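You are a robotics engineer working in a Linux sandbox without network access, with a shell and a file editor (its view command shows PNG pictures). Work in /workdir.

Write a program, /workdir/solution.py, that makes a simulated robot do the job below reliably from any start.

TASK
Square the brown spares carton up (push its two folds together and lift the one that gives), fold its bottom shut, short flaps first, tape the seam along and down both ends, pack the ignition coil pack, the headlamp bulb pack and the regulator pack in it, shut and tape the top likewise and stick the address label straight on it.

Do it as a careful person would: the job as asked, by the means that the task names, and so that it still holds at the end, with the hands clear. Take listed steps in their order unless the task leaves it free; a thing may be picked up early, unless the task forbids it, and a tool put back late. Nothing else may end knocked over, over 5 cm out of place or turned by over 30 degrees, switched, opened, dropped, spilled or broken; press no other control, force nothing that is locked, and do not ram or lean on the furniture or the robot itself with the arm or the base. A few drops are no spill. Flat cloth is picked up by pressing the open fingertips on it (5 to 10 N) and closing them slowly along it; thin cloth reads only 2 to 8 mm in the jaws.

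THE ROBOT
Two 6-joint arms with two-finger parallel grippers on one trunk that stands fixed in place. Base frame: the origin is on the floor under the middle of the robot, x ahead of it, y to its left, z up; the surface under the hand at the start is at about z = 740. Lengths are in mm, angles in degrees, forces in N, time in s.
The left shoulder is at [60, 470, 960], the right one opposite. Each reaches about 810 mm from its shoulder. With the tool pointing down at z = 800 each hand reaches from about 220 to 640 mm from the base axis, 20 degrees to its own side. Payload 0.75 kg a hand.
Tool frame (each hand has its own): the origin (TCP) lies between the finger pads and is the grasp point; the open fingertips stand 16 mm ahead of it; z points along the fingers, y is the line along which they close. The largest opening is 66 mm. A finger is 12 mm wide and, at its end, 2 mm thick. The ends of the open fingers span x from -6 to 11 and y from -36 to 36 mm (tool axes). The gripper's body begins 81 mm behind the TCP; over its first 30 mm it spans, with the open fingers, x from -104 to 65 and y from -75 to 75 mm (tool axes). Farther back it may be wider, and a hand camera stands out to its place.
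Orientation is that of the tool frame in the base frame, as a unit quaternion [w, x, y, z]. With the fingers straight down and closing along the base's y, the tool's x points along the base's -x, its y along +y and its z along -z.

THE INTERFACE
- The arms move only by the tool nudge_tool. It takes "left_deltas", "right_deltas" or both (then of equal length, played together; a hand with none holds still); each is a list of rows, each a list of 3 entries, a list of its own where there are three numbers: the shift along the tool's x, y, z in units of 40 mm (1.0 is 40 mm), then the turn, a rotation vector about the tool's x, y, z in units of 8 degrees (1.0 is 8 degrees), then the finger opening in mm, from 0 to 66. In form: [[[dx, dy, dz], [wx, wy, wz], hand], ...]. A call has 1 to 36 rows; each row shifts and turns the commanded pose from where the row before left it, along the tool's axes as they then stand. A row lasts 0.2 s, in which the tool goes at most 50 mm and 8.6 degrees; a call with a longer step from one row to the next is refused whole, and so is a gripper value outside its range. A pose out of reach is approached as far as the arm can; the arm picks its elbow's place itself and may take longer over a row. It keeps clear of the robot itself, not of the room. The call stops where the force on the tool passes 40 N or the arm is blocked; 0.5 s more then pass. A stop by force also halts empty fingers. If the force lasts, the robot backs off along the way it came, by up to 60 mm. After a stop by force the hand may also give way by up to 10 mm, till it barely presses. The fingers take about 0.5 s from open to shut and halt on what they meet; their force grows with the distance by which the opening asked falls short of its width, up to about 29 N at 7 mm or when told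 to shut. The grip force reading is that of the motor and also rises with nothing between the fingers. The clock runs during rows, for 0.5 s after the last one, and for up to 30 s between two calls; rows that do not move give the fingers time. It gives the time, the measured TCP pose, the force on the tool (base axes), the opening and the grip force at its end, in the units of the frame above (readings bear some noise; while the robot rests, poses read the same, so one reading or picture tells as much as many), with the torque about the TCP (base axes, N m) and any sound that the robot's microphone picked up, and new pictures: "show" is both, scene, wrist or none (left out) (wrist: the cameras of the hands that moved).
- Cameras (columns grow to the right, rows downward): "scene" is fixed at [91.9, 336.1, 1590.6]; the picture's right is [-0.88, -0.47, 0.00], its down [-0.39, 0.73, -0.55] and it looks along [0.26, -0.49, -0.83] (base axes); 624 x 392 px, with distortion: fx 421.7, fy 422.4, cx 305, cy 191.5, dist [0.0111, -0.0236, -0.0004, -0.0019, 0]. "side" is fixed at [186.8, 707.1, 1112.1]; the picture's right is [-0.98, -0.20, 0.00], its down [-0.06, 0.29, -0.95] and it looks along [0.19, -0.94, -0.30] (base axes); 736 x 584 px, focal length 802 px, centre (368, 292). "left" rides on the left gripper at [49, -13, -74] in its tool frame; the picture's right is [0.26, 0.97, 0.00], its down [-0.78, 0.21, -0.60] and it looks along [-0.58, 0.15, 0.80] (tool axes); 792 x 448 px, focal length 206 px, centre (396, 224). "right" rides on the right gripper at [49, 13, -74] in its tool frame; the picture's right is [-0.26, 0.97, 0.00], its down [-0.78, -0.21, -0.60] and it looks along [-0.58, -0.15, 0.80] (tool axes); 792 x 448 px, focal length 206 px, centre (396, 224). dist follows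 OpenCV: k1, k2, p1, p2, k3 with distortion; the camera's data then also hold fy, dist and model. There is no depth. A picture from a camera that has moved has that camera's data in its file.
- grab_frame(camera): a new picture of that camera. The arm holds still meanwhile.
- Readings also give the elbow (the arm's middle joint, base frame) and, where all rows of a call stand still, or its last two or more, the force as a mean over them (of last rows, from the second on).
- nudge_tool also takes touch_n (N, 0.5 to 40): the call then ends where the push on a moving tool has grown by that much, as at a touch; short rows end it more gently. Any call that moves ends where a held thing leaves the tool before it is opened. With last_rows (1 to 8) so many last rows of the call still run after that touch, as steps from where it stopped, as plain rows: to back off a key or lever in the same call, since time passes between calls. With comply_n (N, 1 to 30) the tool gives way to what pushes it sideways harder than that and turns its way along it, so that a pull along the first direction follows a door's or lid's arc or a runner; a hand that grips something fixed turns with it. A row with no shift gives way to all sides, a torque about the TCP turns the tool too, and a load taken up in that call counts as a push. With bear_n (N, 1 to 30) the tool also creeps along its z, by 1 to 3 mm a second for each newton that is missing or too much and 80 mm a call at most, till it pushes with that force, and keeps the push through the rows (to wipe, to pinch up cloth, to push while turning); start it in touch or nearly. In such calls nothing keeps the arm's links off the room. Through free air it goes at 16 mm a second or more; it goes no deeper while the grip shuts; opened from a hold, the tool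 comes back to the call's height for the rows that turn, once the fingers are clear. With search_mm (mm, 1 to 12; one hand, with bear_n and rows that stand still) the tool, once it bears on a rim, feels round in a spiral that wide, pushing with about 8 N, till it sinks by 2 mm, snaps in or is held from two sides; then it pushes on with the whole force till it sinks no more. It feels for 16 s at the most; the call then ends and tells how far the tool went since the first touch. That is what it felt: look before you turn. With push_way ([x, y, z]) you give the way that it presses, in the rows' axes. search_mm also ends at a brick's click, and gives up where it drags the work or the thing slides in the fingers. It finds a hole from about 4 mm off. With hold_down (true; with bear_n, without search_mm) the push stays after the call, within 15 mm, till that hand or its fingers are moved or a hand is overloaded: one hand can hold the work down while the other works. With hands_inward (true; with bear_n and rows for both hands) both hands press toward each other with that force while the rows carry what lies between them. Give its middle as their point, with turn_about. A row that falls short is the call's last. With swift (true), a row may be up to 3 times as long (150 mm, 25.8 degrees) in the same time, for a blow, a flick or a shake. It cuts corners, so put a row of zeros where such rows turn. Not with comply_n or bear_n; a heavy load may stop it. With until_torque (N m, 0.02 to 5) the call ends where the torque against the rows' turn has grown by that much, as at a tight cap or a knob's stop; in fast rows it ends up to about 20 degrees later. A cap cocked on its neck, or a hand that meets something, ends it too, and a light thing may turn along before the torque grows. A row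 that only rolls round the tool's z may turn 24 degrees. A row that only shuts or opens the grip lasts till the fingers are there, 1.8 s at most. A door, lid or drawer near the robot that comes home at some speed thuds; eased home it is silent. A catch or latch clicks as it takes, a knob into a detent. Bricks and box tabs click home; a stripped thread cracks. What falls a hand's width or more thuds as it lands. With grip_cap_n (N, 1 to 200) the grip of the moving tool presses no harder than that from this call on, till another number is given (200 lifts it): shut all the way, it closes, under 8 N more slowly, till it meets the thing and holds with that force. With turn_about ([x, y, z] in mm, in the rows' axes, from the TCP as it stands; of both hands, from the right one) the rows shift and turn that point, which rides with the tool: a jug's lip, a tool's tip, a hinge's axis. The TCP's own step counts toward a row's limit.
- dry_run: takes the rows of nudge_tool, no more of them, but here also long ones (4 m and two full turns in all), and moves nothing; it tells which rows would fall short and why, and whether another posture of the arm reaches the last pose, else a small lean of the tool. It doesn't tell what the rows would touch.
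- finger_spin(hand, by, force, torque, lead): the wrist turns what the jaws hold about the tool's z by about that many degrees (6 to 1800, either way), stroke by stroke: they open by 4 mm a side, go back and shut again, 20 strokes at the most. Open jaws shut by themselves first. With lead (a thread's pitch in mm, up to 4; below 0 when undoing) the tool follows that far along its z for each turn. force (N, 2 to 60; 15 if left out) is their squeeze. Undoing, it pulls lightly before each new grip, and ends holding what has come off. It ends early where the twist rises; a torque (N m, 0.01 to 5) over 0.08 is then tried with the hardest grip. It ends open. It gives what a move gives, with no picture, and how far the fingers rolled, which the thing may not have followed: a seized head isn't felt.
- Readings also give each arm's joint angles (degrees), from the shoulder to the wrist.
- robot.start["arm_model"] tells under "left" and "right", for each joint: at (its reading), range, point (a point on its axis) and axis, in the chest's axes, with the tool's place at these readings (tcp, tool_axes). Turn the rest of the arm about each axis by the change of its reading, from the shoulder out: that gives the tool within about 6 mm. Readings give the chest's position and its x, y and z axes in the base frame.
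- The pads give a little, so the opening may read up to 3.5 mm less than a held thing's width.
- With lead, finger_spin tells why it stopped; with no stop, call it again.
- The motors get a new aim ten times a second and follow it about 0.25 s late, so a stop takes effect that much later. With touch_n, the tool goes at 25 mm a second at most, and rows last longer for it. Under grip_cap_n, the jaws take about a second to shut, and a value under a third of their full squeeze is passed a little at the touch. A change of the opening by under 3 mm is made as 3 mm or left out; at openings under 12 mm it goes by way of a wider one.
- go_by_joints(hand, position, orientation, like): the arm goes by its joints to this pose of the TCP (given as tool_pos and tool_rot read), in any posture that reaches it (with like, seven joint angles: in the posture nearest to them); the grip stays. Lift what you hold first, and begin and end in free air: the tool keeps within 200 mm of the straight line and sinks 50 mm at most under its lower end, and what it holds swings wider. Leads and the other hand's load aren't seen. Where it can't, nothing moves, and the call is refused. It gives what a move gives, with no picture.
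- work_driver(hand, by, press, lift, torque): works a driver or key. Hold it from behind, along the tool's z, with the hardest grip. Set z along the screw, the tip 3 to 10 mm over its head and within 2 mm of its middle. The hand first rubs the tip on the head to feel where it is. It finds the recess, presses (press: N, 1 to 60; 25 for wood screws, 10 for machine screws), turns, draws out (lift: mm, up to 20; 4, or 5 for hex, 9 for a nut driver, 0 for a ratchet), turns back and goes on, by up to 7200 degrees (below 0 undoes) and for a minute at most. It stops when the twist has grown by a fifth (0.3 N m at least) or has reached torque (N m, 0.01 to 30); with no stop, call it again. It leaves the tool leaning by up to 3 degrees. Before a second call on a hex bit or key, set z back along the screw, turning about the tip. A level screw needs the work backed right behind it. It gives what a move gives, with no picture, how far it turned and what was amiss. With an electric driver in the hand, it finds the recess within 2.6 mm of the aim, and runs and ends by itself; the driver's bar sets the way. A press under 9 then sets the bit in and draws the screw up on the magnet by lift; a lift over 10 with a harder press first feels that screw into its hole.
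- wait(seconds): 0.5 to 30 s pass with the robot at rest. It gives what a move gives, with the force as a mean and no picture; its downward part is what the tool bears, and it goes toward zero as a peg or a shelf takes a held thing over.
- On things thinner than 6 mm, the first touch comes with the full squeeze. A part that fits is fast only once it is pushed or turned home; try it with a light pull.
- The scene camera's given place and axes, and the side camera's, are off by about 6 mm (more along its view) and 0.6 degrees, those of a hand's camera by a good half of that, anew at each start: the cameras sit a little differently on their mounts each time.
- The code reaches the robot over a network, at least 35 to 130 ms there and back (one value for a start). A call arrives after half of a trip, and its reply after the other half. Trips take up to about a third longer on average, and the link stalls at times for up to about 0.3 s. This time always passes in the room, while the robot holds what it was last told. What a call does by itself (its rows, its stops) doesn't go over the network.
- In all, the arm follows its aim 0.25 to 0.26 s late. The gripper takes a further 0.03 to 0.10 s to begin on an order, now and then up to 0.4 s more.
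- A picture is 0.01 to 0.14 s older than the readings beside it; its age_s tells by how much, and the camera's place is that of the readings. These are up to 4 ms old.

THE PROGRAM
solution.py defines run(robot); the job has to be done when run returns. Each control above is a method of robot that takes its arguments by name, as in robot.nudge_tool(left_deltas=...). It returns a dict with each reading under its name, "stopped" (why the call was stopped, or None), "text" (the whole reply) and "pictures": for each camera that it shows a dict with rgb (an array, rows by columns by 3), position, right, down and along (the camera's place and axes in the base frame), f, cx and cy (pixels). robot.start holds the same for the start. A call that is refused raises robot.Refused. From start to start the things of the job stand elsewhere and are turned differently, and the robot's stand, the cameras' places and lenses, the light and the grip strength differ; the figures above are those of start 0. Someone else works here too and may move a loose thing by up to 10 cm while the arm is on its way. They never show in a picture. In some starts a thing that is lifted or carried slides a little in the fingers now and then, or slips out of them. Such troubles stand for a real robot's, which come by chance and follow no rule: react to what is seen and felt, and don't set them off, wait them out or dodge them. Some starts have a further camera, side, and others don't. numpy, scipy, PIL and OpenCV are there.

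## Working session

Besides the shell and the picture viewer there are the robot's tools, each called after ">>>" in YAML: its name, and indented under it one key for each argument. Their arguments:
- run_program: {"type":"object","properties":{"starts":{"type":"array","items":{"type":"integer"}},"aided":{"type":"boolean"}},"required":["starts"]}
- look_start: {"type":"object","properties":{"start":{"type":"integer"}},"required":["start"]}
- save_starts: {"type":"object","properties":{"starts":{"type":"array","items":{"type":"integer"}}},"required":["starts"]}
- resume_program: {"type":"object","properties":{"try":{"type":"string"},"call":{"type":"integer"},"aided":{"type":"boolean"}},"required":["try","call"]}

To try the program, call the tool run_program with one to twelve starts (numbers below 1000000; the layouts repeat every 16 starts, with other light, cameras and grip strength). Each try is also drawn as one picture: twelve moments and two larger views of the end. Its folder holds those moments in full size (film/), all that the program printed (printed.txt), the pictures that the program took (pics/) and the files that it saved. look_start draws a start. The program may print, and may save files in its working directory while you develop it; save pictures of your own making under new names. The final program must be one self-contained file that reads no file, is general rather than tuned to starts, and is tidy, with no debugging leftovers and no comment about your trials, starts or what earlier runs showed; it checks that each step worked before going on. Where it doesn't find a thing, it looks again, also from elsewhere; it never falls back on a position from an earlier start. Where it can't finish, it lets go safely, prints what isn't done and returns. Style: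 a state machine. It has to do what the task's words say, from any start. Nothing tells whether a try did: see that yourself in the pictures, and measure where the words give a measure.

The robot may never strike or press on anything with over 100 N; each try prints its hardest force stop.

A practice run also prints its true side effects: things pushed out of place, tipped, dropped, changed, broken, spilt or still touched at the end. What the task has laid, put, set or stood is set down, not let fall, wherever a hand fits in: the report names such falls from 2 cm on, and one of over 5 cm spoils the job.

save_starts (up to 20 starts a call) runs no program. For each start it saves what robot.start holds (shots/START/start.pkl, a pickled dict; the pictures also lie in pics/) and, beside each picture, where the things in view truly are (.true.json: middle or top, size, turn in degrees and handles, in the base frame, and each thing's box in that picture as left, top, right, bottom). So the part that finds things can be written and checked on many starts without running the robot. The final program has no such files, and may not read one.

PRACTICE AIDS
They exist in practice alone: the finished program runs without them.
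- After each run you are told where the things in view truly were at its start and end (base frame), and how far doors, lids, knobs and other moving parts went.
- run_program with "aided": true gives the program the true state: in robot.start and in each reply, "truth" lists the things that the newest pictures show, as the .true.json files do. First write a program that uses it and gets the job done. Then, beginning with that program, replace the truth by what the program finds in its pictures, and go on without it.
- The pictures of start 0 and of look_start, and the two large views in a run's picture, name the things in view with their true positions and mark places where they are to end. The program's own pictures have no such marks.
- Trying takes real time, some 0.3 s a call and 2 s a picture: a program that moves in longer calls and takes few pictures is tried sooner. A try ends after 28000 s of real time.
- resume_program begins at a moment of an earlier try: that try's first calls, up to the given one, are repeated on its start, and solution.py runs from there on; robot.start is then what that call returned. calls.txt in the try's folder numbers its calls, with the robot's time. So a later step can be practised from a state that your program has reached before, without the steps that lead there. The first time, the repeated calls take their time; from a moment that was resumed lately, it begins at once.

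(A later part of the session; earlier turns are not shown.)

```bash
cd /workdir && cat src/see.py
```

```text
TABLE=740.
CARD,BLUE,YELLOW,GREEN,WHITE,GREY,RED,TAPE=range(8)
CORNERS=np.array([[a,b,c] for a in(-1,1) for b in(-1,1) for c in(-1,1)],float)
RIMS=[(i,j) for i in range(8) for j in range(i) if np.abs(CORNERS[i]-CORNERS[j]).sum()==2]
def turn(axis,deg): return rv(unit(axis)*deg)
class Shape:
    """A set of boxes: middles, axes, half sizes and materials."""
    def __init__(s,boxes):
        s.boxes=list(boxes); s.C,s.R,s.H,s.kind=(np.array([b[i] for b in s.boxes]) for i in range(4))
    def __add__(s,o): return Shape(s.boxes+o.boxes)
    def placed(s,p,R): return Shape((p+R@c,R@r,h,k) for c,r,h,k in s.boxes)
    def points(s,box,local): return s.C[box]+np.einsum('nij,nj->ni',s.R[box],local*s.H[box])
    def corners(s): return s.points(np.repeat(np.arange(len(s.C)),8),np.tile(CORNERS,(len(s.C),1)))
    def edges(s):
        """Points along all the boxes' edges."""
        local=np.array([CORNERS[i]*(1-k)+CORNERS[j]*k for i,j in RIMS for k in np.linspace(0,1,7)])
        return s.points(np.repeat(np.arange(len(s.C)),len(local)),np.tile(local,(len(s.C),1)))
    def distance(s,points): return (np.abs(np.einsum('nbi,bij->nbj',points[:,None]-s.C,s.R))-s.H).max(2).min()
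    def cast(s,eye,rays):
        """Distance, box and face normal of what each ray meets first (box -1: nothing)."""
        o=np.einsum('bi,bij->bj',eye-s.C,s.R); d=np.einsum('ni,bij->nbj',rays,s.R); d=np.where(np.abs(d)<1e-9,1e-9,d)
        a=(-o-np.sign(d)*s.H)/d; near=a.max(2); far=((-o+np.sign(d)*s.H)/d).min(2)
        near=np.where((near<far)&(near>0),near,np.inf); box=near.argmin(1); n=np.arange(len(rays)); face=a[n,box].argmax(1)
        return near[n,box],np.where(np.isfinite(near[n,box]),box,-1),-s.R[box,:,face]*np.sign(d[n,box,face])[:,None]
def carton(wall=90,top=(0,0,0,0),bottom=(0,0,0,0)):
    """In its own axes (length, width, toward the top); flaps in the order front, back, left, right."""
    c,s=np.cos(np.radians(wall)),np.sin(np.radians(wall)); d,n=V(c,s,0),V(s,-c,0); out=[]
    for i,(mid,along,inward) in enumerate(((-75*d,X,Y),(75*d,X,-Y),(-110*X,d,n),(110*X,d,-n))):
        half,high,flap,slot=(110,50.5,75,SLOT[0]) if i<2 else (75,47,70,SLOT[1]); mid=mid-1.75*inward
        out.append((mid,np.column_stack([along,inward,Z]),V(half,1.75,high),CARD))
        for up,a in((Z,np.radians(top[i])),(-Z,np.radians(bottom[i]))):
            way=up*np.cos(a)+inward*np.sin(a)
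            out.append((mid+up*high+way*flap/2,np.column_stack([along,np.cross(way,along),way]),V(half-slot,1.75,flap/2),CARD))
    return Shape(out)
SLOT=[0,2]
PACKS={BLUE:V(125,45,42),YELLOW:V(85,45,45),GREEN:V(80,50,36)}
def block(size,kind): return Shape([(Z*size[2]/2,np.eye(3),V(*size)/2,kind)])
def disc(at,radius,half,kind,n=8):
    return Shape((V(*at),rz(np.pi*i/n),V(radius,radius*np.tan(np.pi/2/n),half),kind) for i in range(n))
ROLLER=V(102.5,-58,0); HANDLE=V(-125,-26.4,0)
GUN=(disc((0,0,0),52.6,24,TAPE)+disc((0,0,2),35.8,23,RED)+disc(ROLLER,12.8,24,TAPE,4)
     +Shape([(HANDLE,np.eye(3),V(64,10,14.3),RED),(V(69.2,-20.3,0),rz(np.radians(-63.5)),V(49,.4,24),TAPE)]))
LABEL=block((114,76,.4),WHITE); FEEDER=block((118,120,75),GREY).placed(X*26,np.eye(3)); STAND=block((400,1200,833),GREY)
def lookup(image,uv):
    uv=np.asarray(uv,np.float32)-.5; flat=uv.reshape(-1,2); pad=-len(flat)%500
    flat=np.vstack([flat,np.zeros((pad,2),np.float32)]).reshape(-1,500,2)
    out=cv2.remap(image,flat,None,cv2.INTER_LINEAR,borderMode=cv2.BORDER_CONSTANT,borderValue=np.nan)
    return out.ravel()[:out.size-pad].reshape(uv.shape[:-1])
def ramp(x,a,b): return np.clip((x-a)/(b-a),0,1)
COLOURS={CARD:(('warm',.03,.12),('warm',.45,.3)),BLUE:(('warm',-.8,-1.3),),YELLOW:(('warm',.3,.9),('green',.1,.3)),GREEN:(('green',.15,.35),('warm',-.2,-.5)),
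         RED:(('green',-.1,-.5),('warm',.1,.4)),TAPE:(('warm',.2,.7),('green',.45,.3)),WHITE:(('warm',-.08,-.22),('light',-.35,.05))}
class View:
    """One picture, with the camera's place and a map for each material."""
    def __init__(s,pic,p,R,levels=None):
        s.p,s.R=p,R; s.f=V(pic['f'],pic.get('fy',pic['f'])); s.c=V(pic['cx'],pic['cy']); s.dist=np.array(pic.get('dist',np.zeros(5)),float)
        s.rgb=pic['rgb']; soft=cv2.GaussianBlur(s.rgb.astype(np.float32),(0,0),.8); r,g,b=np.log(soft+8).transpose(2,0,1)
        s.size=V(*r.shape[::-1]); s.light=(r+g+b)/3; warm,green=r-b,g-(r+b)/2; s.levels=s.table_levels(warm,green) if levels is None else levels
        s.warm,s.green=np.float32(warm-s.levels[0]),np.float32(green-s.levels[1]); s.maps={}
        s.dark=cv2.dilate(np.float32((s.light<4.3)&(s.warm<-.2)&(s.warm>-.75)&(s.green<.15)),np.ones((3,3)))
    def table_levels(s,warm,green):
        """Warmth, greenness and brightness of the bare table."""
        uv=s.project(np.stack(np.meshgrid(np.arange(270,640,6.),np.arange(-640,380,6.),[TABLE]),-1).reshape(-1,3))
        light,warm,green=(lookup(m,uv) for m in(s.light,cv2.GaussianBlur(warm,(0,0),2),green))
        lit=light>np.nanpercentile(light,80)-.6; mid=np.percentile(warm[lit],60); lit&=(warm>mid-.2)&(warm<mid+.1)
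        return V(np.percentile(warm[lit],35),np.median(green[lit]),np.median(light[lit]))
    def colour(s,kind):
        """How well each pixel has the material's own colour."""
        channels={'warm':s.warm,'green':s.green,'light':s.light-np.float32(s.levels[2])}
        return np.prod([ramp(channels[name],a,b) for name,a,b in COLOURS[kind]],0)
    def material(s,kind,blur=0):
        """How well each pixel fits the material, its print and shading included."""
        if (kind,blur) not in s.maps:
            if blur: m=cv2.GaussianBlur(s.material(kind),(0,0),blur)
            elif kind==CARD: m=ramp(s.warm,-.03,.2)*1.3*(1-.7*ramp(s.warm,.5,.75))
            else: m=s.colour(kind)
            if kind in PACKS and not blur: m=np.maximum(m,np.maximum(ramp(s.warm,-.08,-.3),ramp(s.warm,.3,.6))*np.clip(cv2.GaussianBlur(m,(0,0),5)*6,0,.9))
            s.maps[kind,blur]=m
        return s.maps[kind,blur]
    def shows(s,kind,points):
        """How well the picture has the material's colour at each of these places."""
        return np.nan_to_num(lookup(s.colour(kind),s.project(points)))
    def project(s,P,p=None,R=None):
        Q=(P-(s.p if p is None else p))@(s.R if R is None else R); z=np.maximum(Q[...,2],5); x,y=Q[...,0]/z,Q[...,1]/z
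        if s.dist.any():
            k1,k2,p1,p2,k3=s.dist; r=np.minimum(x*x+y*y,1.2); k=1+r*(k1+r*(k2+r*k3))
            x,y=x*k+2*p1*x*y+p2*(r+2*x*x),y*k+p1*(r+2*y*y)+2*p2*x*y
        return np.stack([x,y],-1)*s.f+s.c
    def rays(s,uv):
        K=np.array([[s.f[0],0,s.c[0]],[0,s.f[1],s.c[1]],[0,0,1]]); xy=cv2.undistortPoints(np.asarray(uv,float).reshape(-1,1,2),K,s.dist)[:,0]
        d=np.c_[xy,np.ones(len(xy))]@s.R.T; return d/np.linalg.norm(d,axis=1)[:,None]
    def onto(s,uv,z):
        d=s.rays(uv); return s.p+d*((z-s.p[2])/d[:,2])[:,None]
    def outline(s,shape,spacing=5):
        """Points on the edges that the picture should show; normals point out of the material."""
        box,local,step=[],[],[]
        for b in range(len(shape.C)):
            P=shape.points(np.full(8,b),CORNERS); uv=s.project(P); depth=np.maximum((P-s.p)@s.R[:,2],45)
            for i,j in RIMS:
                n=min(int(np.linalg.norm(uv[i]-uv[j])/spacing),40); t=(np.arange(n)[:,None]+.5)/max(n,1); t=t*depth[i]/(t*depth[i]+(1-t)*depth[j])
                box+=[b]*n; local+=list(CORNERS[i]*(1-t)+CORNERS[j]*t); step+=[(CORNERS[j]-CORNERS[i])*.002]*n
        box,local,step=np.array(box,int),np.reshape(local,(-1,3)),np.reshape(step,(-1,3)); P=shape.points(box,local); uv=s.project(P)
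        keep=((uv>4)&(uv<s.size-4)).all(1)&((P-s.p)@s.R[:,2]>30)
        if not keep.any(): return None
        box,local,step,P,uv=box[keep],local[keep],step[keep],P[keep],uv[keep]
        t=s.project(shape.points(box,local+step))-uv; n=t[:,::-1]*[1,-1]/np.linalg.norm(t,axis=1)[:,None]
        far=np.linalg.norm(P-s.p,axis=1); seen=shape.cast(s.p,(P-s.p)/far[:,None])[0]>far-1
        hit={k:shape.cast(s.p,s.rays(uv+n*k)) for k in(-2.5,-.15,.15,2.5)}
        mine={k:(h[1]>=0)&(shape.kind[h[1]]==shape.kind[box]) for k,h in hit.items()}
        rim=(mine[-.15]!=mine[.15])&(mine[-2.5]==mine[-.15])&(mine[2.5]==mine[.15])
        a,b=hit[-2.5],hit[2.5]; crease=mine[-2.5]&mine[2.5]&mine[.15]&mine[-.15]&(((a[2]*b[2]).sum(1)<.75)|(np.abs(np.nan_to_num(a[0],posinf=0)-np.nan_to_num(b[0],posinf=0))>40))
        n[mine[.15]&rim]*=-1; keep=seen&(rim|crease)
        return dict(box=box[keep],local=local[keep],uv=uv[keep],n=n[keep],rim=rim[keep],kind=shape.kind[box[keep]])
    def find(s,o,reach):
        """Where each of those points lies in the picture, and how clear its edge is."""
        k=np.arange(-reach-1,reach+1.1,.5); t=o['n'][:,::-1]*[1,-1]
        uv=o['uv'][:,None,None]+o['n'][:,None,None]*k[:,None,None]+t[:,None,None]*np.arange(-2,3)[:,None]
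        slope=lambda m,i:(lambda v:v[:,:-4]-v[:,4:])(lookup(m,uv[i]).mean(2)); r=np.zeros((len(t),len(k)-4))
        for kind in set(o['kind']):
            i=(o['kind']==kind)&o['rim']
            if i.any(): r[i]=np.maximum(slope(s.material(kind),i),0)+np.clip(-slope(s.light,i),0,1)*.8
        i=~o['rim']
        if i.any(): r[i]=np.minimum(np.abs(slope(s.light,i))*2.5,2)*.6
        k=k[2:-2]; r=np.nan_to_num(r); j=np.clip((r*np.exp(-.5*(k/reach)**2)).argmax(1),1,len(k)-2); n=np.arange(len(t))
        j=np.clip(j+np.stack([r[n,j-1],r[n,j],r[n,j+1]]).argmax(0)-1,1,len(k)-2)
        a,b,c=r[n,j-1],r[n,j],r[n,j+1]; at=k[j]+np.clip(.25*(a-c)/np.minimum(a-2*b+c,-1e-6),-.5,.5)
        uv=o['uv']+o['n']*at[:,None]; clear=np.clip((b-.15)/.3,0,1)*((b>=a)&(b>=c))
        inside,outside=(np.nan_to_num(lookup(s.dark,uv+o['n']*k),nan=1)>.3 for k in(-3,3))
        o['open']=~inside&~(outside&((np.abs(at)>1.6)|(clear<.5))); return uv,clear*~inside*np.where(outside,.5,1)
def solve(misfit,x,spread,mean=None,soft=.7):
    """Robust Gauss-Newton; misfit gives weights and pixel distances, spread is the prior's width."""
    x=np.array(x,float); mean=x.copy() if mean is None else mean; w,r0=misfit(x); P=np.diag(1/np.square(spread))
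    J=np.column_stack([(misfit(x+d)[1]-r0)/d.sum() for d in np.diag(spread)*1e-3]); d=np.zeros(len(x))
    for k in(4,2,1.4,1,1,1):
        u=w/(1+((r0+J@d)/(soft*k))**2); H=J.T@(J*u[:,None])+P; d=-np.linalg.solve(H,J.T@(u*r0)+P@(x-mean))
    return x+d,H,r0+J@d
def measure(view,shape,reach):
    o=view.outline(shape)
    if o is not None and len(o['uv']): o['at'],o['clear']=view.find(o,reach); return o
def offsets(view,o,shape,*camera): return ((view.project(shape.points(o['box'],o['local']),*camera)-o['at'])*o['n']).sum(1)
def fit(views,make,x,spread,reaches=(6,4,3)):
    """Settle a model's parameters on the edges, each camera giving a little; gives them, their uncertainty and the share of edges that agree."""
    n=len(x); x=mean=np.r_[x,np.zeros(6*len(views))]; spread=np.r_[spread,np.tile(WOBBLE,len(views))]; views=[copy.copy(v) for v in views]; mounts=[(v.p,v.R) for v in views]
    def camera(i,x): return mounts[i][0]+x[n+6*i:][:3],mounts[i][1]@rv(x[n+6*i+3:][:3])
    for reach in reaches:
        shape=make(x[:n])
        for i,v in enumerate(views): v.p,v.R=camera(i,x)
        found={i:o for i,v in enumerate(views) if (o:=measure(v,shape,reach))}
        if not found: return x[:n],spread[:n],0.
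        w=np.concatenate([o['clear'] for o in found.values()])
        def misfit(y):
            m=shape if (y[:n]==x[:n]).all() else make(y[:n]); return w*.5,np.concatenate([offsets(views[i],o,m,*camera(i,y)) for i,o in found.items()])
        x,H,r=solve(misfit,x,spread,mean,max(.7,reach/4))
    return x[:n],np.sqrt(np.diag(np.linalg.inv(H)))[:n],(w*(np.abs(r)<1.6)).sum()/max(sum(o['open'].sum() for o in found.values()),len(w)*.4)
WOBBLE=V(1,1,1,.2,.2,.2)
def contrast(view,shape,o,uv,margin):
    """How much more of the material lies just inside the outline than just outside, for each set of pixels."""
    total=0
    for kind in set(o['kind'][o['rim']]):
        i=o['rim']&(o['kind']==kind); m=view.material(kind,margin/2); n=o['n'][i]*margin
        total=total+np.nan_to_num(lookup(m,uv[:,i]-n)-lookup(m,uv[:,i]+n)).sum(1)
    return total+np.zeros(len(uv))
def search(views,make,x,span,step,swing,turn_step):
    """Try places and turns around x (whose first entries are x, y and yaw) and give the best."""
    g=np.arange(-(span//step),span//step+1)*step; shifts=np.stack(np.meshgrid(g,g,[0.]),-1).reshape(-1,3); best=(-1e9,x)
    for yaw in np.arange(-(swing//turn_step),swing//turn_step+1)*turn_step:
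        y=np.array(x,float); y[2]+=yaw; shape=make(y); score=np.zeros(len(shifts))
        for view in views:
            o=view.outline(shape,7)
            if o is None or not o['rim'].any(): continue
            P=shape.points(o['box'],o['local']); margin=np.clip(step*view.f[0]/norm(P.mean(0)-view.p),2.5,8)
            score+=contrast(view,shape,o,view.project(P+shifts[:,None]),round(margin))/len(P)**.5
        y[:2]+=shifts[score.argmax(),:2]
        if score.max()>best[0]: best=(score.max(),y)
    return best[1]
def upright(shape,z): return lambda x:shape.placed(V(x[0],x[1],z),rz(np.radians(x[2])))
FLAT=carton(2).placed(V(0,0,6.1),np.column_stack([X,Z,-Y]))
THINGS={'flat':upright(FLAT,TABLE),'gun':upright(GUN,TABLE+29),'label':upright(LABEL,TABLE+75),**{k:upright(block(v,k),TABLE+9) for k,v in PACKS.items()}}
BOARD=upright(block((170,200,9),CARD),TABLE)
def lying(x):
    """The carton on its front wall: that wall's middle, yaw and the angle of the end walls."""
    u=heading(x[2]); a=np.radians(x[3])
    return carton(x[3]).placed(V(x[0],x[1],TABLE+3.5)+75*(u*np.cos(a)+Z*np.sin(a)),np.column_stack([u,Z,np.cross(u,Z)]))
def patch(view,kind,size,z,area):
    """Middles of the places on the level z where a patch of that size best shows the material."""
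    xs,ys=np.arange(area[0],area[1],3.),np.arange(area[2],area[3],3.); P=np.stack(np.meshgrid(xs,ys,[z]),-1)[:,:,0]
    m=view.shows(kind,P); m=cv2.GaussianBlur(m,(0,0),size/9)-cv2.GaussianBlur(m,(0,0),size/3)
    return P[np.unravel_index(m.argmax(),m.shape)]
PACK_AREA=(250,600,-300,400)
def spot(view,name,swing=60):
    """Find a thing that lies on the table: x, y, yaw and the share of its edges that agree."""
    make=THINGS[name]
    if name=='flat':
        x=search([view],make,V(*patch(view,CARD,250,TABLE+8,(300,600,-450,50))[:2],-90),120,12,45,5); x=search([view],make,x,16,4,5,2.5)
    elif name=='gun':
        x=search([view],make,V(*patch(view,RED,70,TABLE+54,(230,720,-760,420))[:2],0),150,10,swing,6); x=search([view],make,x,12,4,6,3)
    elif name=='label':
        x=search([view],make,V(*patch(view,WHITE,90,TABLE+75,(420,680,20,320))[:2],0),36,4,swing,5)
    else:
        x=search([view],make,V(*patch(view,name,60,TABLE+40,PACK_AREA)[:2],0),32,4,90,7.5)
    x,_,share=fit([view],make,x,(8,8,6),(5,3,3)); return x,share
def nearest_turn(M): u,_,w=np.linalg.svd(M); return u@w
TIP_CORNERS=np.array([[8,-33.7,16],[8,33.7,16]])
class Rig:
    """What is known of the cameras' mounts and the joints' zeros: the scene camera, then for each arm six joints and its camera."""
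    SPREAD=np.r_[[7]*3,[.6]*3,np.tile([1,1,1,3,1.5,2,3.5,2.5,4.5,.35,.35,.35],2)]
    def __init__(s): s.fix=np.zeros(30); s.levels={}
    def zeros(s,hand,fix=None): return (s.fix if fix is None else fix)[6 if hand=='left' else 18:][:12]
    def mount(s,hand,fix=None):
        a=s.zeros(hand,fix); return CAMP[hand]+a[6:9],nearest_turn(CAMA[hand])@rv(a[9:])
    def camera(s,name,base,fix=None):
        if name=='scene': a=s.fix if fix is None else fix; return base[0]+a[:3],base[1]@rv(a[3:6])
        p,R=fk(name,base+s.zeros(name,fix)[:6]); c,C=s.mount(name,fix); return p+R@c,R@C
    def view(s,name,pic,joints=None):
        base=joints if name!='scene' else (V(*pic['position']),nearest_turn(np.column_stack([pic['right'],pic['down'],pic['along']])))
        v=View(pic,*s.camera(name,base),s.levels.get(name)); v.name,v.base=name,base; return v
    def fingertips(s,hand,views):
        """The two fingertips' corners in a hand's pictures: the fingers alone are dark in all of them."""
        bright=np.max([v.rgb.mean(2).astype(np.float32) for v in views],0); out=[]
        for side,guess in zip((-1,1),views[0].project(TIP_CORNERS,*s.mount(hand))):
            x,y=(guess-32).astype(int); w=cv2.resize(bright[y:y+64,x:x+64],None,fx=4,fy=4,interpolation=cv2.INTER_CUBIC)
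            part=cv2.connectedComponents((w<np.mean(np.percentile(w,(8,80)))).astype(np.uint8))[1]; root=part[150:,0 if side<0 else -1]
            if not root.any(): return None
            xy=np.argwhere(part==np.bincount(root[root>0]).argmax())[:,::-1]; k=xy@V(-side*.7,-1)
            out.append((xy[k>k.max()-1.5].mean(0)+.5)/4+[x,y])
        return np.array(out)
    def aim(s,view,shape):
        """Turn one hand picture's camera onto the things; true if enough of their edges agree."""
        o=view.outline(shape,8)
        if o is None or o['rim'].sum()<15: return False
        g=np.arange(-9,9.1,1.2); turns=np.stack(np.meshgrid(g,g,g),-1).reshape(-1,3); p,R=view.p,view.R
        Q=(shape.points(o['box'],o['local'])-p)@R
        scores=[contrast(view,shape,o,view.project(Q@rv(some),O,np.eye(3)),5) for some in np.split(turns,8)]; view.maps.clear(); x=np.r_[O,turns[np.argmax(scores)]]
        for reach in(11,8,5,3):
            view.p,view.R=p+x[:3],R@rv(x[3:]); o=measure(view,shape,reach)
            if o is None: return False
            x,_,r=solve(lambda x:(o['clear'],offsets(view,o,shape,p+x[:3],R@rv(x[3:]))),x,V(10,10,10,4,4,4),np.zeros(6),max(.7,reach/4))
        view.p,view.R=p+x[:3],R@rv(x[3:]); return (o['clear']*(np.abs(r)<1.6)).sum()>max(25,.4*o['open'].sum())
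    def calibrate(s,views,places):
        """Fit cameras, joint zeros and the things' places to all pictures at once."""
        names=list(places); tips={}
        def shape(x): return sum((THINGS[n](x[30+3*i:]) for i,n in enumerate(names[1:],1)),THINGS[names[0]](x[30:]))
        x=np.r_[s.fix,np.ravel([places[n] for n in names])]; mean=np.r_[np.zeros(30),x[30:]]; spread=np.r_[s.SPREAD,np.tile([25,25,5],len(names))]
        for hand in SIDE:
            own=[v for v in views if v.name==hand]
            if own and (t:=s.fingertips(hand,own)) is not None: tips[hand]=(own[0],t)
        used=[v for v in views if v.name=='scene' or s.aim(v,shape(x))]
        for turn,reach in enumerate((3,6,4,3,3)):
            found=[(v,o) for v in used if (o:=measure(v,shape(x),reach))]
            w=np.concatenate([o['clear']*(.5 if v.name=='scene' else .2) for v,o in found]+[np.ones(4)]*len(tips))
            def misfit(x):
                m=shape(x)
                return w,np.concatenate([offsets(v,o,m,*s.camera(v.name,v.base,x)) for v,o in found]+[(v.project(TIP_CORNERS,*s.mount(h,x))-t).ravel() for h,(v,t) in tips.items()])
            for soft in((8,2) if turn==0 else(max(.8,reach/4),)): x,H,r=solve(misfit,x,spread,mean,soft)
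            s.fix=x[:30]; used=views
            for v in views: v.p,v.R=s.camera(v.name,v.base)
        shares=[]
        for v,o in found: shares.append((v.name,(o['clear']*(np.abs(r[:len(o['uv'])])<1.6)).sum()/max(o['open'].sum(),30))); r=r[len(o['uv']):]
        return {n:x[30+3*i:33+3*i] for i,n in enumerate(names)},shares
```

```bash
cd /workdir && cat src/j1.py src/j2.py
```

```text
SURVEY={'left':((300,70,910,0,45,200),(430,140,920,-70,20,220),(390,0,920,-30,30,150),(440,20,910,-110,50,150),(380,260,980,-90,50,120)),
        'right':((310,-300,960,-20,35,150),(300,-310,950,50,50,210),(430,-480,910,100,30,210),(440,-440,930,110,0,130),(400,-520,940,80,50,110))}
PARKS=[V(a,-42,128,0,75,0) for a in(0,-35,35,-70,70)]+[V(a,10,90,0,5,0) for a in(-35,70)]
def hidden_share(hand,q,eye,points):
    """The share of the points that the arm hides from the eye."""
    p,R,elbow,wrist=fk(hand,q,True); k=np.linspace(0,1,7)[:,None]; rays=points-eye; rays/=norm(rays,axis=1)[:,None]
    balls=np.vstack([a+(b-a)*k for a,b in((shoulder(hand),elbow),(elbow,wrist),(wrist,p))])
    return (norm(np.cross(rays[:,None],balls-eye),axis=2)<np.r_[[45]*15,60,95,100,85,55,40]).any(1).mean()
def vantage(hand,target,far=270,tilt=40,swing=0):
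    """A pose from which the hand's camera sees the target just ahead of the fingers."""
    R=tilted(rz(np.radians(swing))@((target-shoulder(hand))*[1,1,0]),tilt)
    for more in range(0,200,20):
        p=target-R@(CAMP[hand]+(far+more)*V(-.17,0,.98))
        if margin(ik(hand,p,R))>12: break
    return p,R
class Looking:
    """Finding things with the cameras."""
    def view(s,name):
        pic=s.robot.grab_frame(camera=name)['pictures'][name]
        return s.rig.view(name,pic,None if name=='scene' else s.arms.raw(name))
    def park(s,floor):
        """Take both arms out of the scene camera's way."""
        eye=V(*s.robot.start['pictures']['scene']['position']) if s.eye is None else s.eye; s.eye=eye
        area=np.stack(np.meshgrid(np.arange(280,620,40.),np.arange(-620,320,40.),[760]),-1).reshape(-1,3)
        s.arms.play({h:s.arms.over(h,*fk(h,min(PARKS,key=lambda q:round(hidden_share(h,q,eye,area)*25))),floor,66) for h in SIDE})
    def locate(s,what,make,guesses,spread,cameras,target,floor,least=.4,wide=(110,7,36,6)):
        """Fit a model near one of the guesses; failing that search widely, then look again from elsewhere."""
        A=s.arms; home={h:A.goal[h] for h in SIDE if h in cameras and not A.laden(h)}
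        for swing in(None,0,25) if home else(None,):
            if swing is not None: A.play({h:A.over(h,*vantage(h,target,swing=swing*SIDE[h]),floor) for h in home})
            views=[s.view(c) for c in cameras]; best=lambda starts:max((fit(views,make,search(views,make,x,15,3,6,3),spread,(8,6,4,3)) for x in starts),key=lambda f:f[2])
            found=best(guesses)
            if found[2]<least+.12:
                other=best([search(views,make,x,*wide) for x in guesses])
                if other[2]>found[2]+.05: found=other
            print('   found',s.robot.n,np.round(found[0],1).tolist(),np.round(found[1][:2],1),round(found[2],2))
            if found[2]>=least and found[1][:2].max()<3:
                if swing is not None and norm(found[0][:2]-guesses[0][:2])<25: A.play({h:A.over(h,*home[h],floor) for h in home})
                return found[0]
        raise Trouble(f'the {what} is not to be seen')
    def look_round(s,target,floor):
        """The scene with both arms parked, and a place in it as the nearer hand sees it from three sides."""
        A=s.arms; s.park(floor); views=[s.view('scene')]; place=target(views[0]); h='left' if place[1]>0 else 'right'
        for swing in(-35,0,35):
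            with suppress(OutOfReach): A.play({h:A.over(h,*vantage(h,place,swing=swing),floor)}); views.append(s.view(h))
        return views,place
    def survey(s):
        """Look over the table from several places; find the things and calibrate cameras and joints on them."""
        s.rig.fix=np.zeros(30); s.rig.levels={}; s.arms.reset(); s.park(900); scene=s.view('scene'); views=[scene]
        for poses in zip(*SURVEY.values()):
            s.arms.play({h:s.arms.over(h,V(*w[:3]),tilted(heading(w[3]),*w[4:]),860) for h,w in zip(SURVEY,poses)})
            views+=[s.view(h) for h in SIDE]
        s.rig.levels={c:np.median([v.levels for v in views if v.name==c],0) for c in('scene',*SIDE)}
        seen={n:spot(scene,n) for n in THINGS}; places={n:x for n,(x,share) in seen.items() if share>.45}
        if len(places)<3: raise Trouble('too few things are in sight')
        for _ in range(2):
            s.places,shares=s.rig.calibrate(views,places); places=dict(s.places)
            if len(places)==len(THINGS): break
            for n in set(THINGS)-set(places):
                x,_,share=max((fit(views,THINGS[n],spot(v,n)[0],(8,8,6)) for v in views[::1+(n=='flat')]),key=lambda f:f[2]*(f[1][:2].max()<2))
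                if share<.35: raise Trouble(f'the {n} is not to be seen')
                places[n]=x
        s.unpacked=[Pack(k,size,None).resting(s.places[k],TABLE+9) for k,size in PACKS.items()]
        s.arms.reset(); packs=sum((pack.shape() for pack in s.unpacked[1:]),s.unpacked[0].shape())
        x=search([scene],BOARD,V(*packs.C.mean(0)[:2],s.places[BLUE][2]),16,4,10,5); s.places['board']=fit([scene],lambda x:BOARD(x)+packs,x,(8,8,6))[0]
        if min(np.median([a for n,a in shares if n==c]) for c in('scene',*SIDE))<.35: raise Trouble('the pictures do not agree')
        return 'draw_near'

def left_at_fold(p,u,lean,push=None,tilt=24):
    """Waypoint at which the shut left fingertips are at p, facing along u and leaning toward the robot."""
    R=tilted(u,tilt,90)@rv(Y*-lean); return p-R@V(lean*.3,0,16),R,0,push
def right_at_fold(p,u,push=None,tilt=17):
    """Waypoint at which the inner edge of the open right hand's outer fingertip is at p, facing against u."""
    R=tilted(-u,tilt,-90); return p-R@V(0,33*np.sign(R[:,1]@u),16)-Z*min(tilt*1.15,0),R,66,push
def opening_path(left,right,u,slide,lean,force,angles):
    """Both hands' waypoints while the right fold rises; the left fold slides to keep that hand off the packs."""
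    out=[],[]
    for a in angles:
        t=np.radians(a); shift=u*np.interp(a,(angles[0],max(75,angles[0]+20)),(0,slide)); near=left+shift; far=right+shift+u*150*(np.cos(t)-1)+Z*(150*np.sin(t)-5)
        push=capped(far-near,min(force,norm(far-near)/(52*np.sin(t))))
        out[0].append(left_at_fold(near,u,lean,push*[1,1,0]-Z,np.interp(a,(40,80),(24,43)))); out[1].append(right_at_fold(far,u,-push))
    return out
def folds(x,aside=0):
    u=heading(x[2]); c=V(x[0],x[1],TABLE); return c-u*185+np.cross(u,Z)*aside,c+u*185,u
def squaring_plan(x,things):
    """The room that the hands have for squaring a flat carton at x, and the slide, lean and offset that give it."""
    plans=[(-50,0,0,0)]
    for lean,aside in((0,0),(20,0),(30,33)):
        left,right,u=folds(x,aside); first=[left_at_fold(left-u*10+Z*2,u,lean),right_at_fold(right+u*15+Z*2,u)]
        for slide in range(70,-1,-10):
            path=opening_path(left+u*8,right,u,slide,lean,9,range(25,96,10))[0]
            if slack('left',path)>4:
                plans.append((min(10,clearance(things,first+path)),slide,lean,aside)); break
    return max(plans,key=lambda plan:plan[0])
def upending_path(c,u,goal_x,tilt=15):
    """Poses of a hand that pinches the upper wall at its near crease and rolls the tube onto its far end."""
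    h=np.cross(Z,u); edge=V(c[0],c[1],TABLE)+h*126; grip=Z*155.3-h*178; out=[]
    for k in np.linspace(0,1,20):
        T=rv(-u*90*k); t=np.radians(tilt*np.interp(k,(.7,1),(1,0)))
        out.append(tip(edge+h*(goal_x-78.5-edge[0])*min(1,k*2.2)+Z*4*np.sin(np.pi*k)+T@grip,T@frame(h*np.cos(t)-Z*np.sin(t),u)))
    return out
class Erecting:
    """From the flat carton to a tube that stands bottom up."""
    def obstacles(s): return sum((THINGS[k](s.places[k]) for k in(*PACKS,'gun')),STAND+upright(FEEDER,TABLE)(s.places['label']))
    def find_flat(s):
        s.places['flat']=x=s.locate('carton',THINGS['flat'],[s.places['flat']],(8,8,5),('scene',*SIDE),V(*s.places['flat'][:2],TABLE),880); return x
    def draw_near(s):
        """Draw the flat carton to the nearest place where both hands can square it; the fingertips creep, so they go farther."""
        x=s.places['flat']; things=s.obstacles(); best=(-99,x)
        if x[0]<445 and squaring_plan(x,things)[0]>=7: return 'square'
        for goal in sorted((V(a,x[1]+b,x[2]) for a in range(365,440,10) for b in range(-110,111,10)),key=lambda g:norm(g-x)):
            room=squaring_plan(goal,things)[0]
            if room>7: room=np.mean([squaring_plan(goal+d,things)[0] for d in(X*6,-X*6,Y*6,-Y*6)])
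            if room>best[0]: best=room,goal
            if room>9: break
        goal=best[1]; print('goal',goal,best[0])
        def press(x,up,push=O): return tip(V(x[0],x[1],TABLE+9+up),tilted(heading(x[2]+90),0))+(66,push)
        s.arms.play({'left':s.arms.over('left',*vantage('left',V(*x[:2],TABLE),400),880),'right':s.arms.over('right',*press(x,110)[:2],850,66)})
        seen=s.find_flat()
        if norm(seen[:2]-x[:2])>25: return 'draw_near'
        goal[2]=seen[2]; way=goal-seen; start=seen-way*.3; end=goal+way*.25+capped(way,5)
        s.arms.path('right',[press(start,15)]); s.arms.path('right',[press(start,0,-Z*9)],4,free=())
        s.arms.path('right',[press(start,0,capped(way,3)-Z*9),press(end,0),press(end,0,-Z*4),press(end,10),press(end,110)],10,3,free=()); s.tell()
        s.places['flat']=goal; return 'square'
    def square(s):
        """Push the two folds together and lift the right one until the carton gives."""
        A=s.arms; x=s.places['flat']; things=s.obstacles(); _,slide,lean,aside=squaring_plan(x,things); left,right,u=folds(x,aside)
        L=lambda p,push=O:left_at_fold(p,u,lean,push); R=lambda p,push=O:right_at_fold(p,u,push)
        A.play({'left':A.over('left',*L(left-u*20+Z*130)[:2],850,66),'right':A.over('right',*R(right+u*15+Z*130)[:2],850,66)})
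        seen=s.find_flat(); room,slide,lean,aside=squaring_plan(seen,things); left,right,u=folds(seen,aside); print('plan',room,slide,lean,aside)
        if norm(seen[:2]-x[:2])>25 or room<1: return 'draw_near'
        left-=u*10; right+=u*15
        A.grip('left',0); A.both([L(left+Z*60)],[R(right+Z*60)]); A.both([L(left+Z*14)],[R(right+Z*14)],15)
        A.both([L(left+Z*2,-Z*5)],[R(right+Z*2,-Z*5)],3,free=()); s.tell()
        if max(A.error(h)[2] for h in SIDE)>5: raise Trouble('the fingertips do not get down beside the folds')
        left+=Z*(A.error('left')[2]+3)+u*10; right+=Z*(A.error('right')[2]+(9.5,7.5,11)[s.failures['square']%3])-u*15
        A.approach(4,left=[L(left-u*10),L(left-u*7)],right=[R(right+u*15),R(right+u*8)]); s.tell()
        A.both([L(left+u*2),L(left,u*6-Z*1.5)],[R(right-u*2),R(right,-u*6)],3,free=()); s.tell()
        span=lambda:norm(A.goal['right'][0]-R(O)[0]+A.error('right')-left-A.error('left')); flat=span(); raised=right-u*14+Z*58
        if flat<358: raise Trouble('the fingertips missed a fold')
        for force in(14,17,20,23,26):
            A.both([L(left,u*force-Z)],[R(raised,-unit(raised-left)*force)],4,free=()); print('gave',force,flat,flat-span())
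            if flat-span()>5: break
        if not 5<flat-span()<30: raise Trouble('the carton does not give')
        s.tell(); return s.open_out(left,right,u,slide,lean,force,28)
    def reopen(s):
        """Take up a carton that has sprung back part of the way."""
        A=s.arms; x=s.places['tube']; flat=V(*x[:2],0)+heading(x[2])*75+Z*x[2]
        _,slide,lean,aside=squaring_plan(flat,s.obstacles()); left,right,u=folds(flat,aside); left+=Z*5; right+=Z*9.5
        poses=dict(zip(SIDE,opening_path(left,right,u,slide,lean,0,[x[3]]))); at=lambda h,off,up:(poses[h][0][0]-u*SIDE[h]*off+Z*up,)+poses[h][0][1:3]
        A.play({h:A.over(h,*at(h,18,130)[:2],930,at(h,0,0)[2]) for h in SIDE}); A.approach(**{h:[at(h,18,50),at(h,18,10),at(h,12,0)] for h in SIDE})
        A.both(*[[at(h,0,0)] for h in SIDE],4,free=()); return s.open_out(left,right,u,slide,lean,9,x[3])
    def open_out(s,left,right,u,slide,lean,force,angle):
        """Raise the right fold on from that angle, then bend the creases far enough for the tube to stay square."""
        A=s.arms; A.both(*opening_path(left,right,u,slide,lean,force,np.linspace(angle,93,28)),free=()); s.tell()
        hinge=right-Z*5+u*(slide-150); c=hinge-u*110
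        def bend(a,share):
            t=np.radians(a); p=hinge+150*(u*np.cos(t)+Z*np.sin(t)); tilt=np.interp(a,(94,108,120),(17,1,-10)) if share==1 else -10
            return right_at_fold(p+Z*(tilt<1)*2,u,unit(hinge-u*(50+(a-94)*1.8)-p)*9*share,tilt)
        A.both([(None,None,None,O)],[bend(94,1)],free=()); p=A.goal['left'][0]
        A.path('left',[(p-u*6+Z*12,),(p-u*60+Z*160,),vantage('left',c+Z*75,400)+(66,)],free=()); s.tell()
        A.path('right',[bend(a,1) for a in np.linspace(94,137,18)],free=()); s.tell()
        A.path('right',[bend(a,.3) for a in np.linspace(137,92,14)]+[right_at_fold(hinge+u*20+Z*up,u,O,-10) for up in(165,230)],free=()); s.tell()
        s.places['tube']=V(c[0],c[1],np.degrees(np.arctan2(u[1],u[0])),83); return 'upend'
    def inspect(s):
        """After a mishap: see whether the carton lies flat, lies open or stands, and go on from there."""
        flat=s.places['flat']; x=V(*flat[:2],0)-heading(flat[2])*50+Z*flat[2]
        views,middle=s.look_round(lambda scene:patch(scene,CARD,250,TABLE+60,(280,600,-450,50)),1000); found=[]
        for make,start in[(lying,V(*x,angle)) for angle in(2,20,40,60,80)]+[(standing('bottom'),V(*middle[:2],x[2],80,0,0,0,0))]:
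            best=search(views,make,search(views[:1],make,start,130,10,30,6),15,3,6,3); found.append((*fit(views,make,best,(8,8,5,8,3,3,3,3)[:len(start)],(8,6,4,3)),make))
        x,_,share,make=max(found,key=lambda f:f[2]); print('inspect',[(I(f[0][:4]),round(f[2],2)) for f in found])
        if share<.35: raise Trouble('the carton is not to be seen')
        if make is not lying: s.places['box']=x; s.end='bottom'; s.then='short_flaps'; return 'shift_box'
        s.places['tube']=x; s.places['flat']=V(*x[:2],0)+heading(x[2])*75+Z*x[2]
        return 'draw_near' if x[3]<9 else 'reopen' if x[3]<72 else 'upend'
    def find_tube(s):
        x=s.places['tube']; s.places['tube']=x=s.locate('carton',lying,[x],(8,8,5,8),('scene',*SIDE),V(x[0],x[1],820),930); return x
    def upend(s):
        """Pinch the upper wall through its near flap and roll the tube onto its far end, so that the bottom is up."""
        A=s.arms; h='right'; middle=lambda x:lying(x).C[3]
        x=s.places['tube']; p,R=upending_path(middle(x),heading(x[2]),400)[0]
        A.play({h:A.over(h,p-R[:,2]*120+Z*110,R,930,66)}); seen=s.find_tube()
        if seen[3]<72: raise Trouble('the carton has not stayed square')
        s.tick('squaring the carton')
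        if norm(seen[:2]-x[:2])>25: return 'upend'
        u=heading(seen[2]); away=np.cross(Z,u); c=middle(seen); path=upending_path(c,u,400); p,R=path[0]
        A.path(h,[(p-R[:,2]*110,R,50)]); A.path(h,[(p-away*100+Z*6,)]); A.path(h,[(p,)],15); A.grip(h,0,20); s.tell()
        if not 1.5<A.opening(h)<8: raise Trouble('the wall is not in the fingers')
        A.play({h:path},()); A.path(h,[(A.pose(h)[0]+Z*2,)],free=()); s.tell()
        c=A.pose(h)[0]-away*76.8; s.places['box']=V(c[0],c[1],seen[2],seen[3],0,0,0,0); s.end='bottom'; s.then='short_flaps'; return 'place_box'
```

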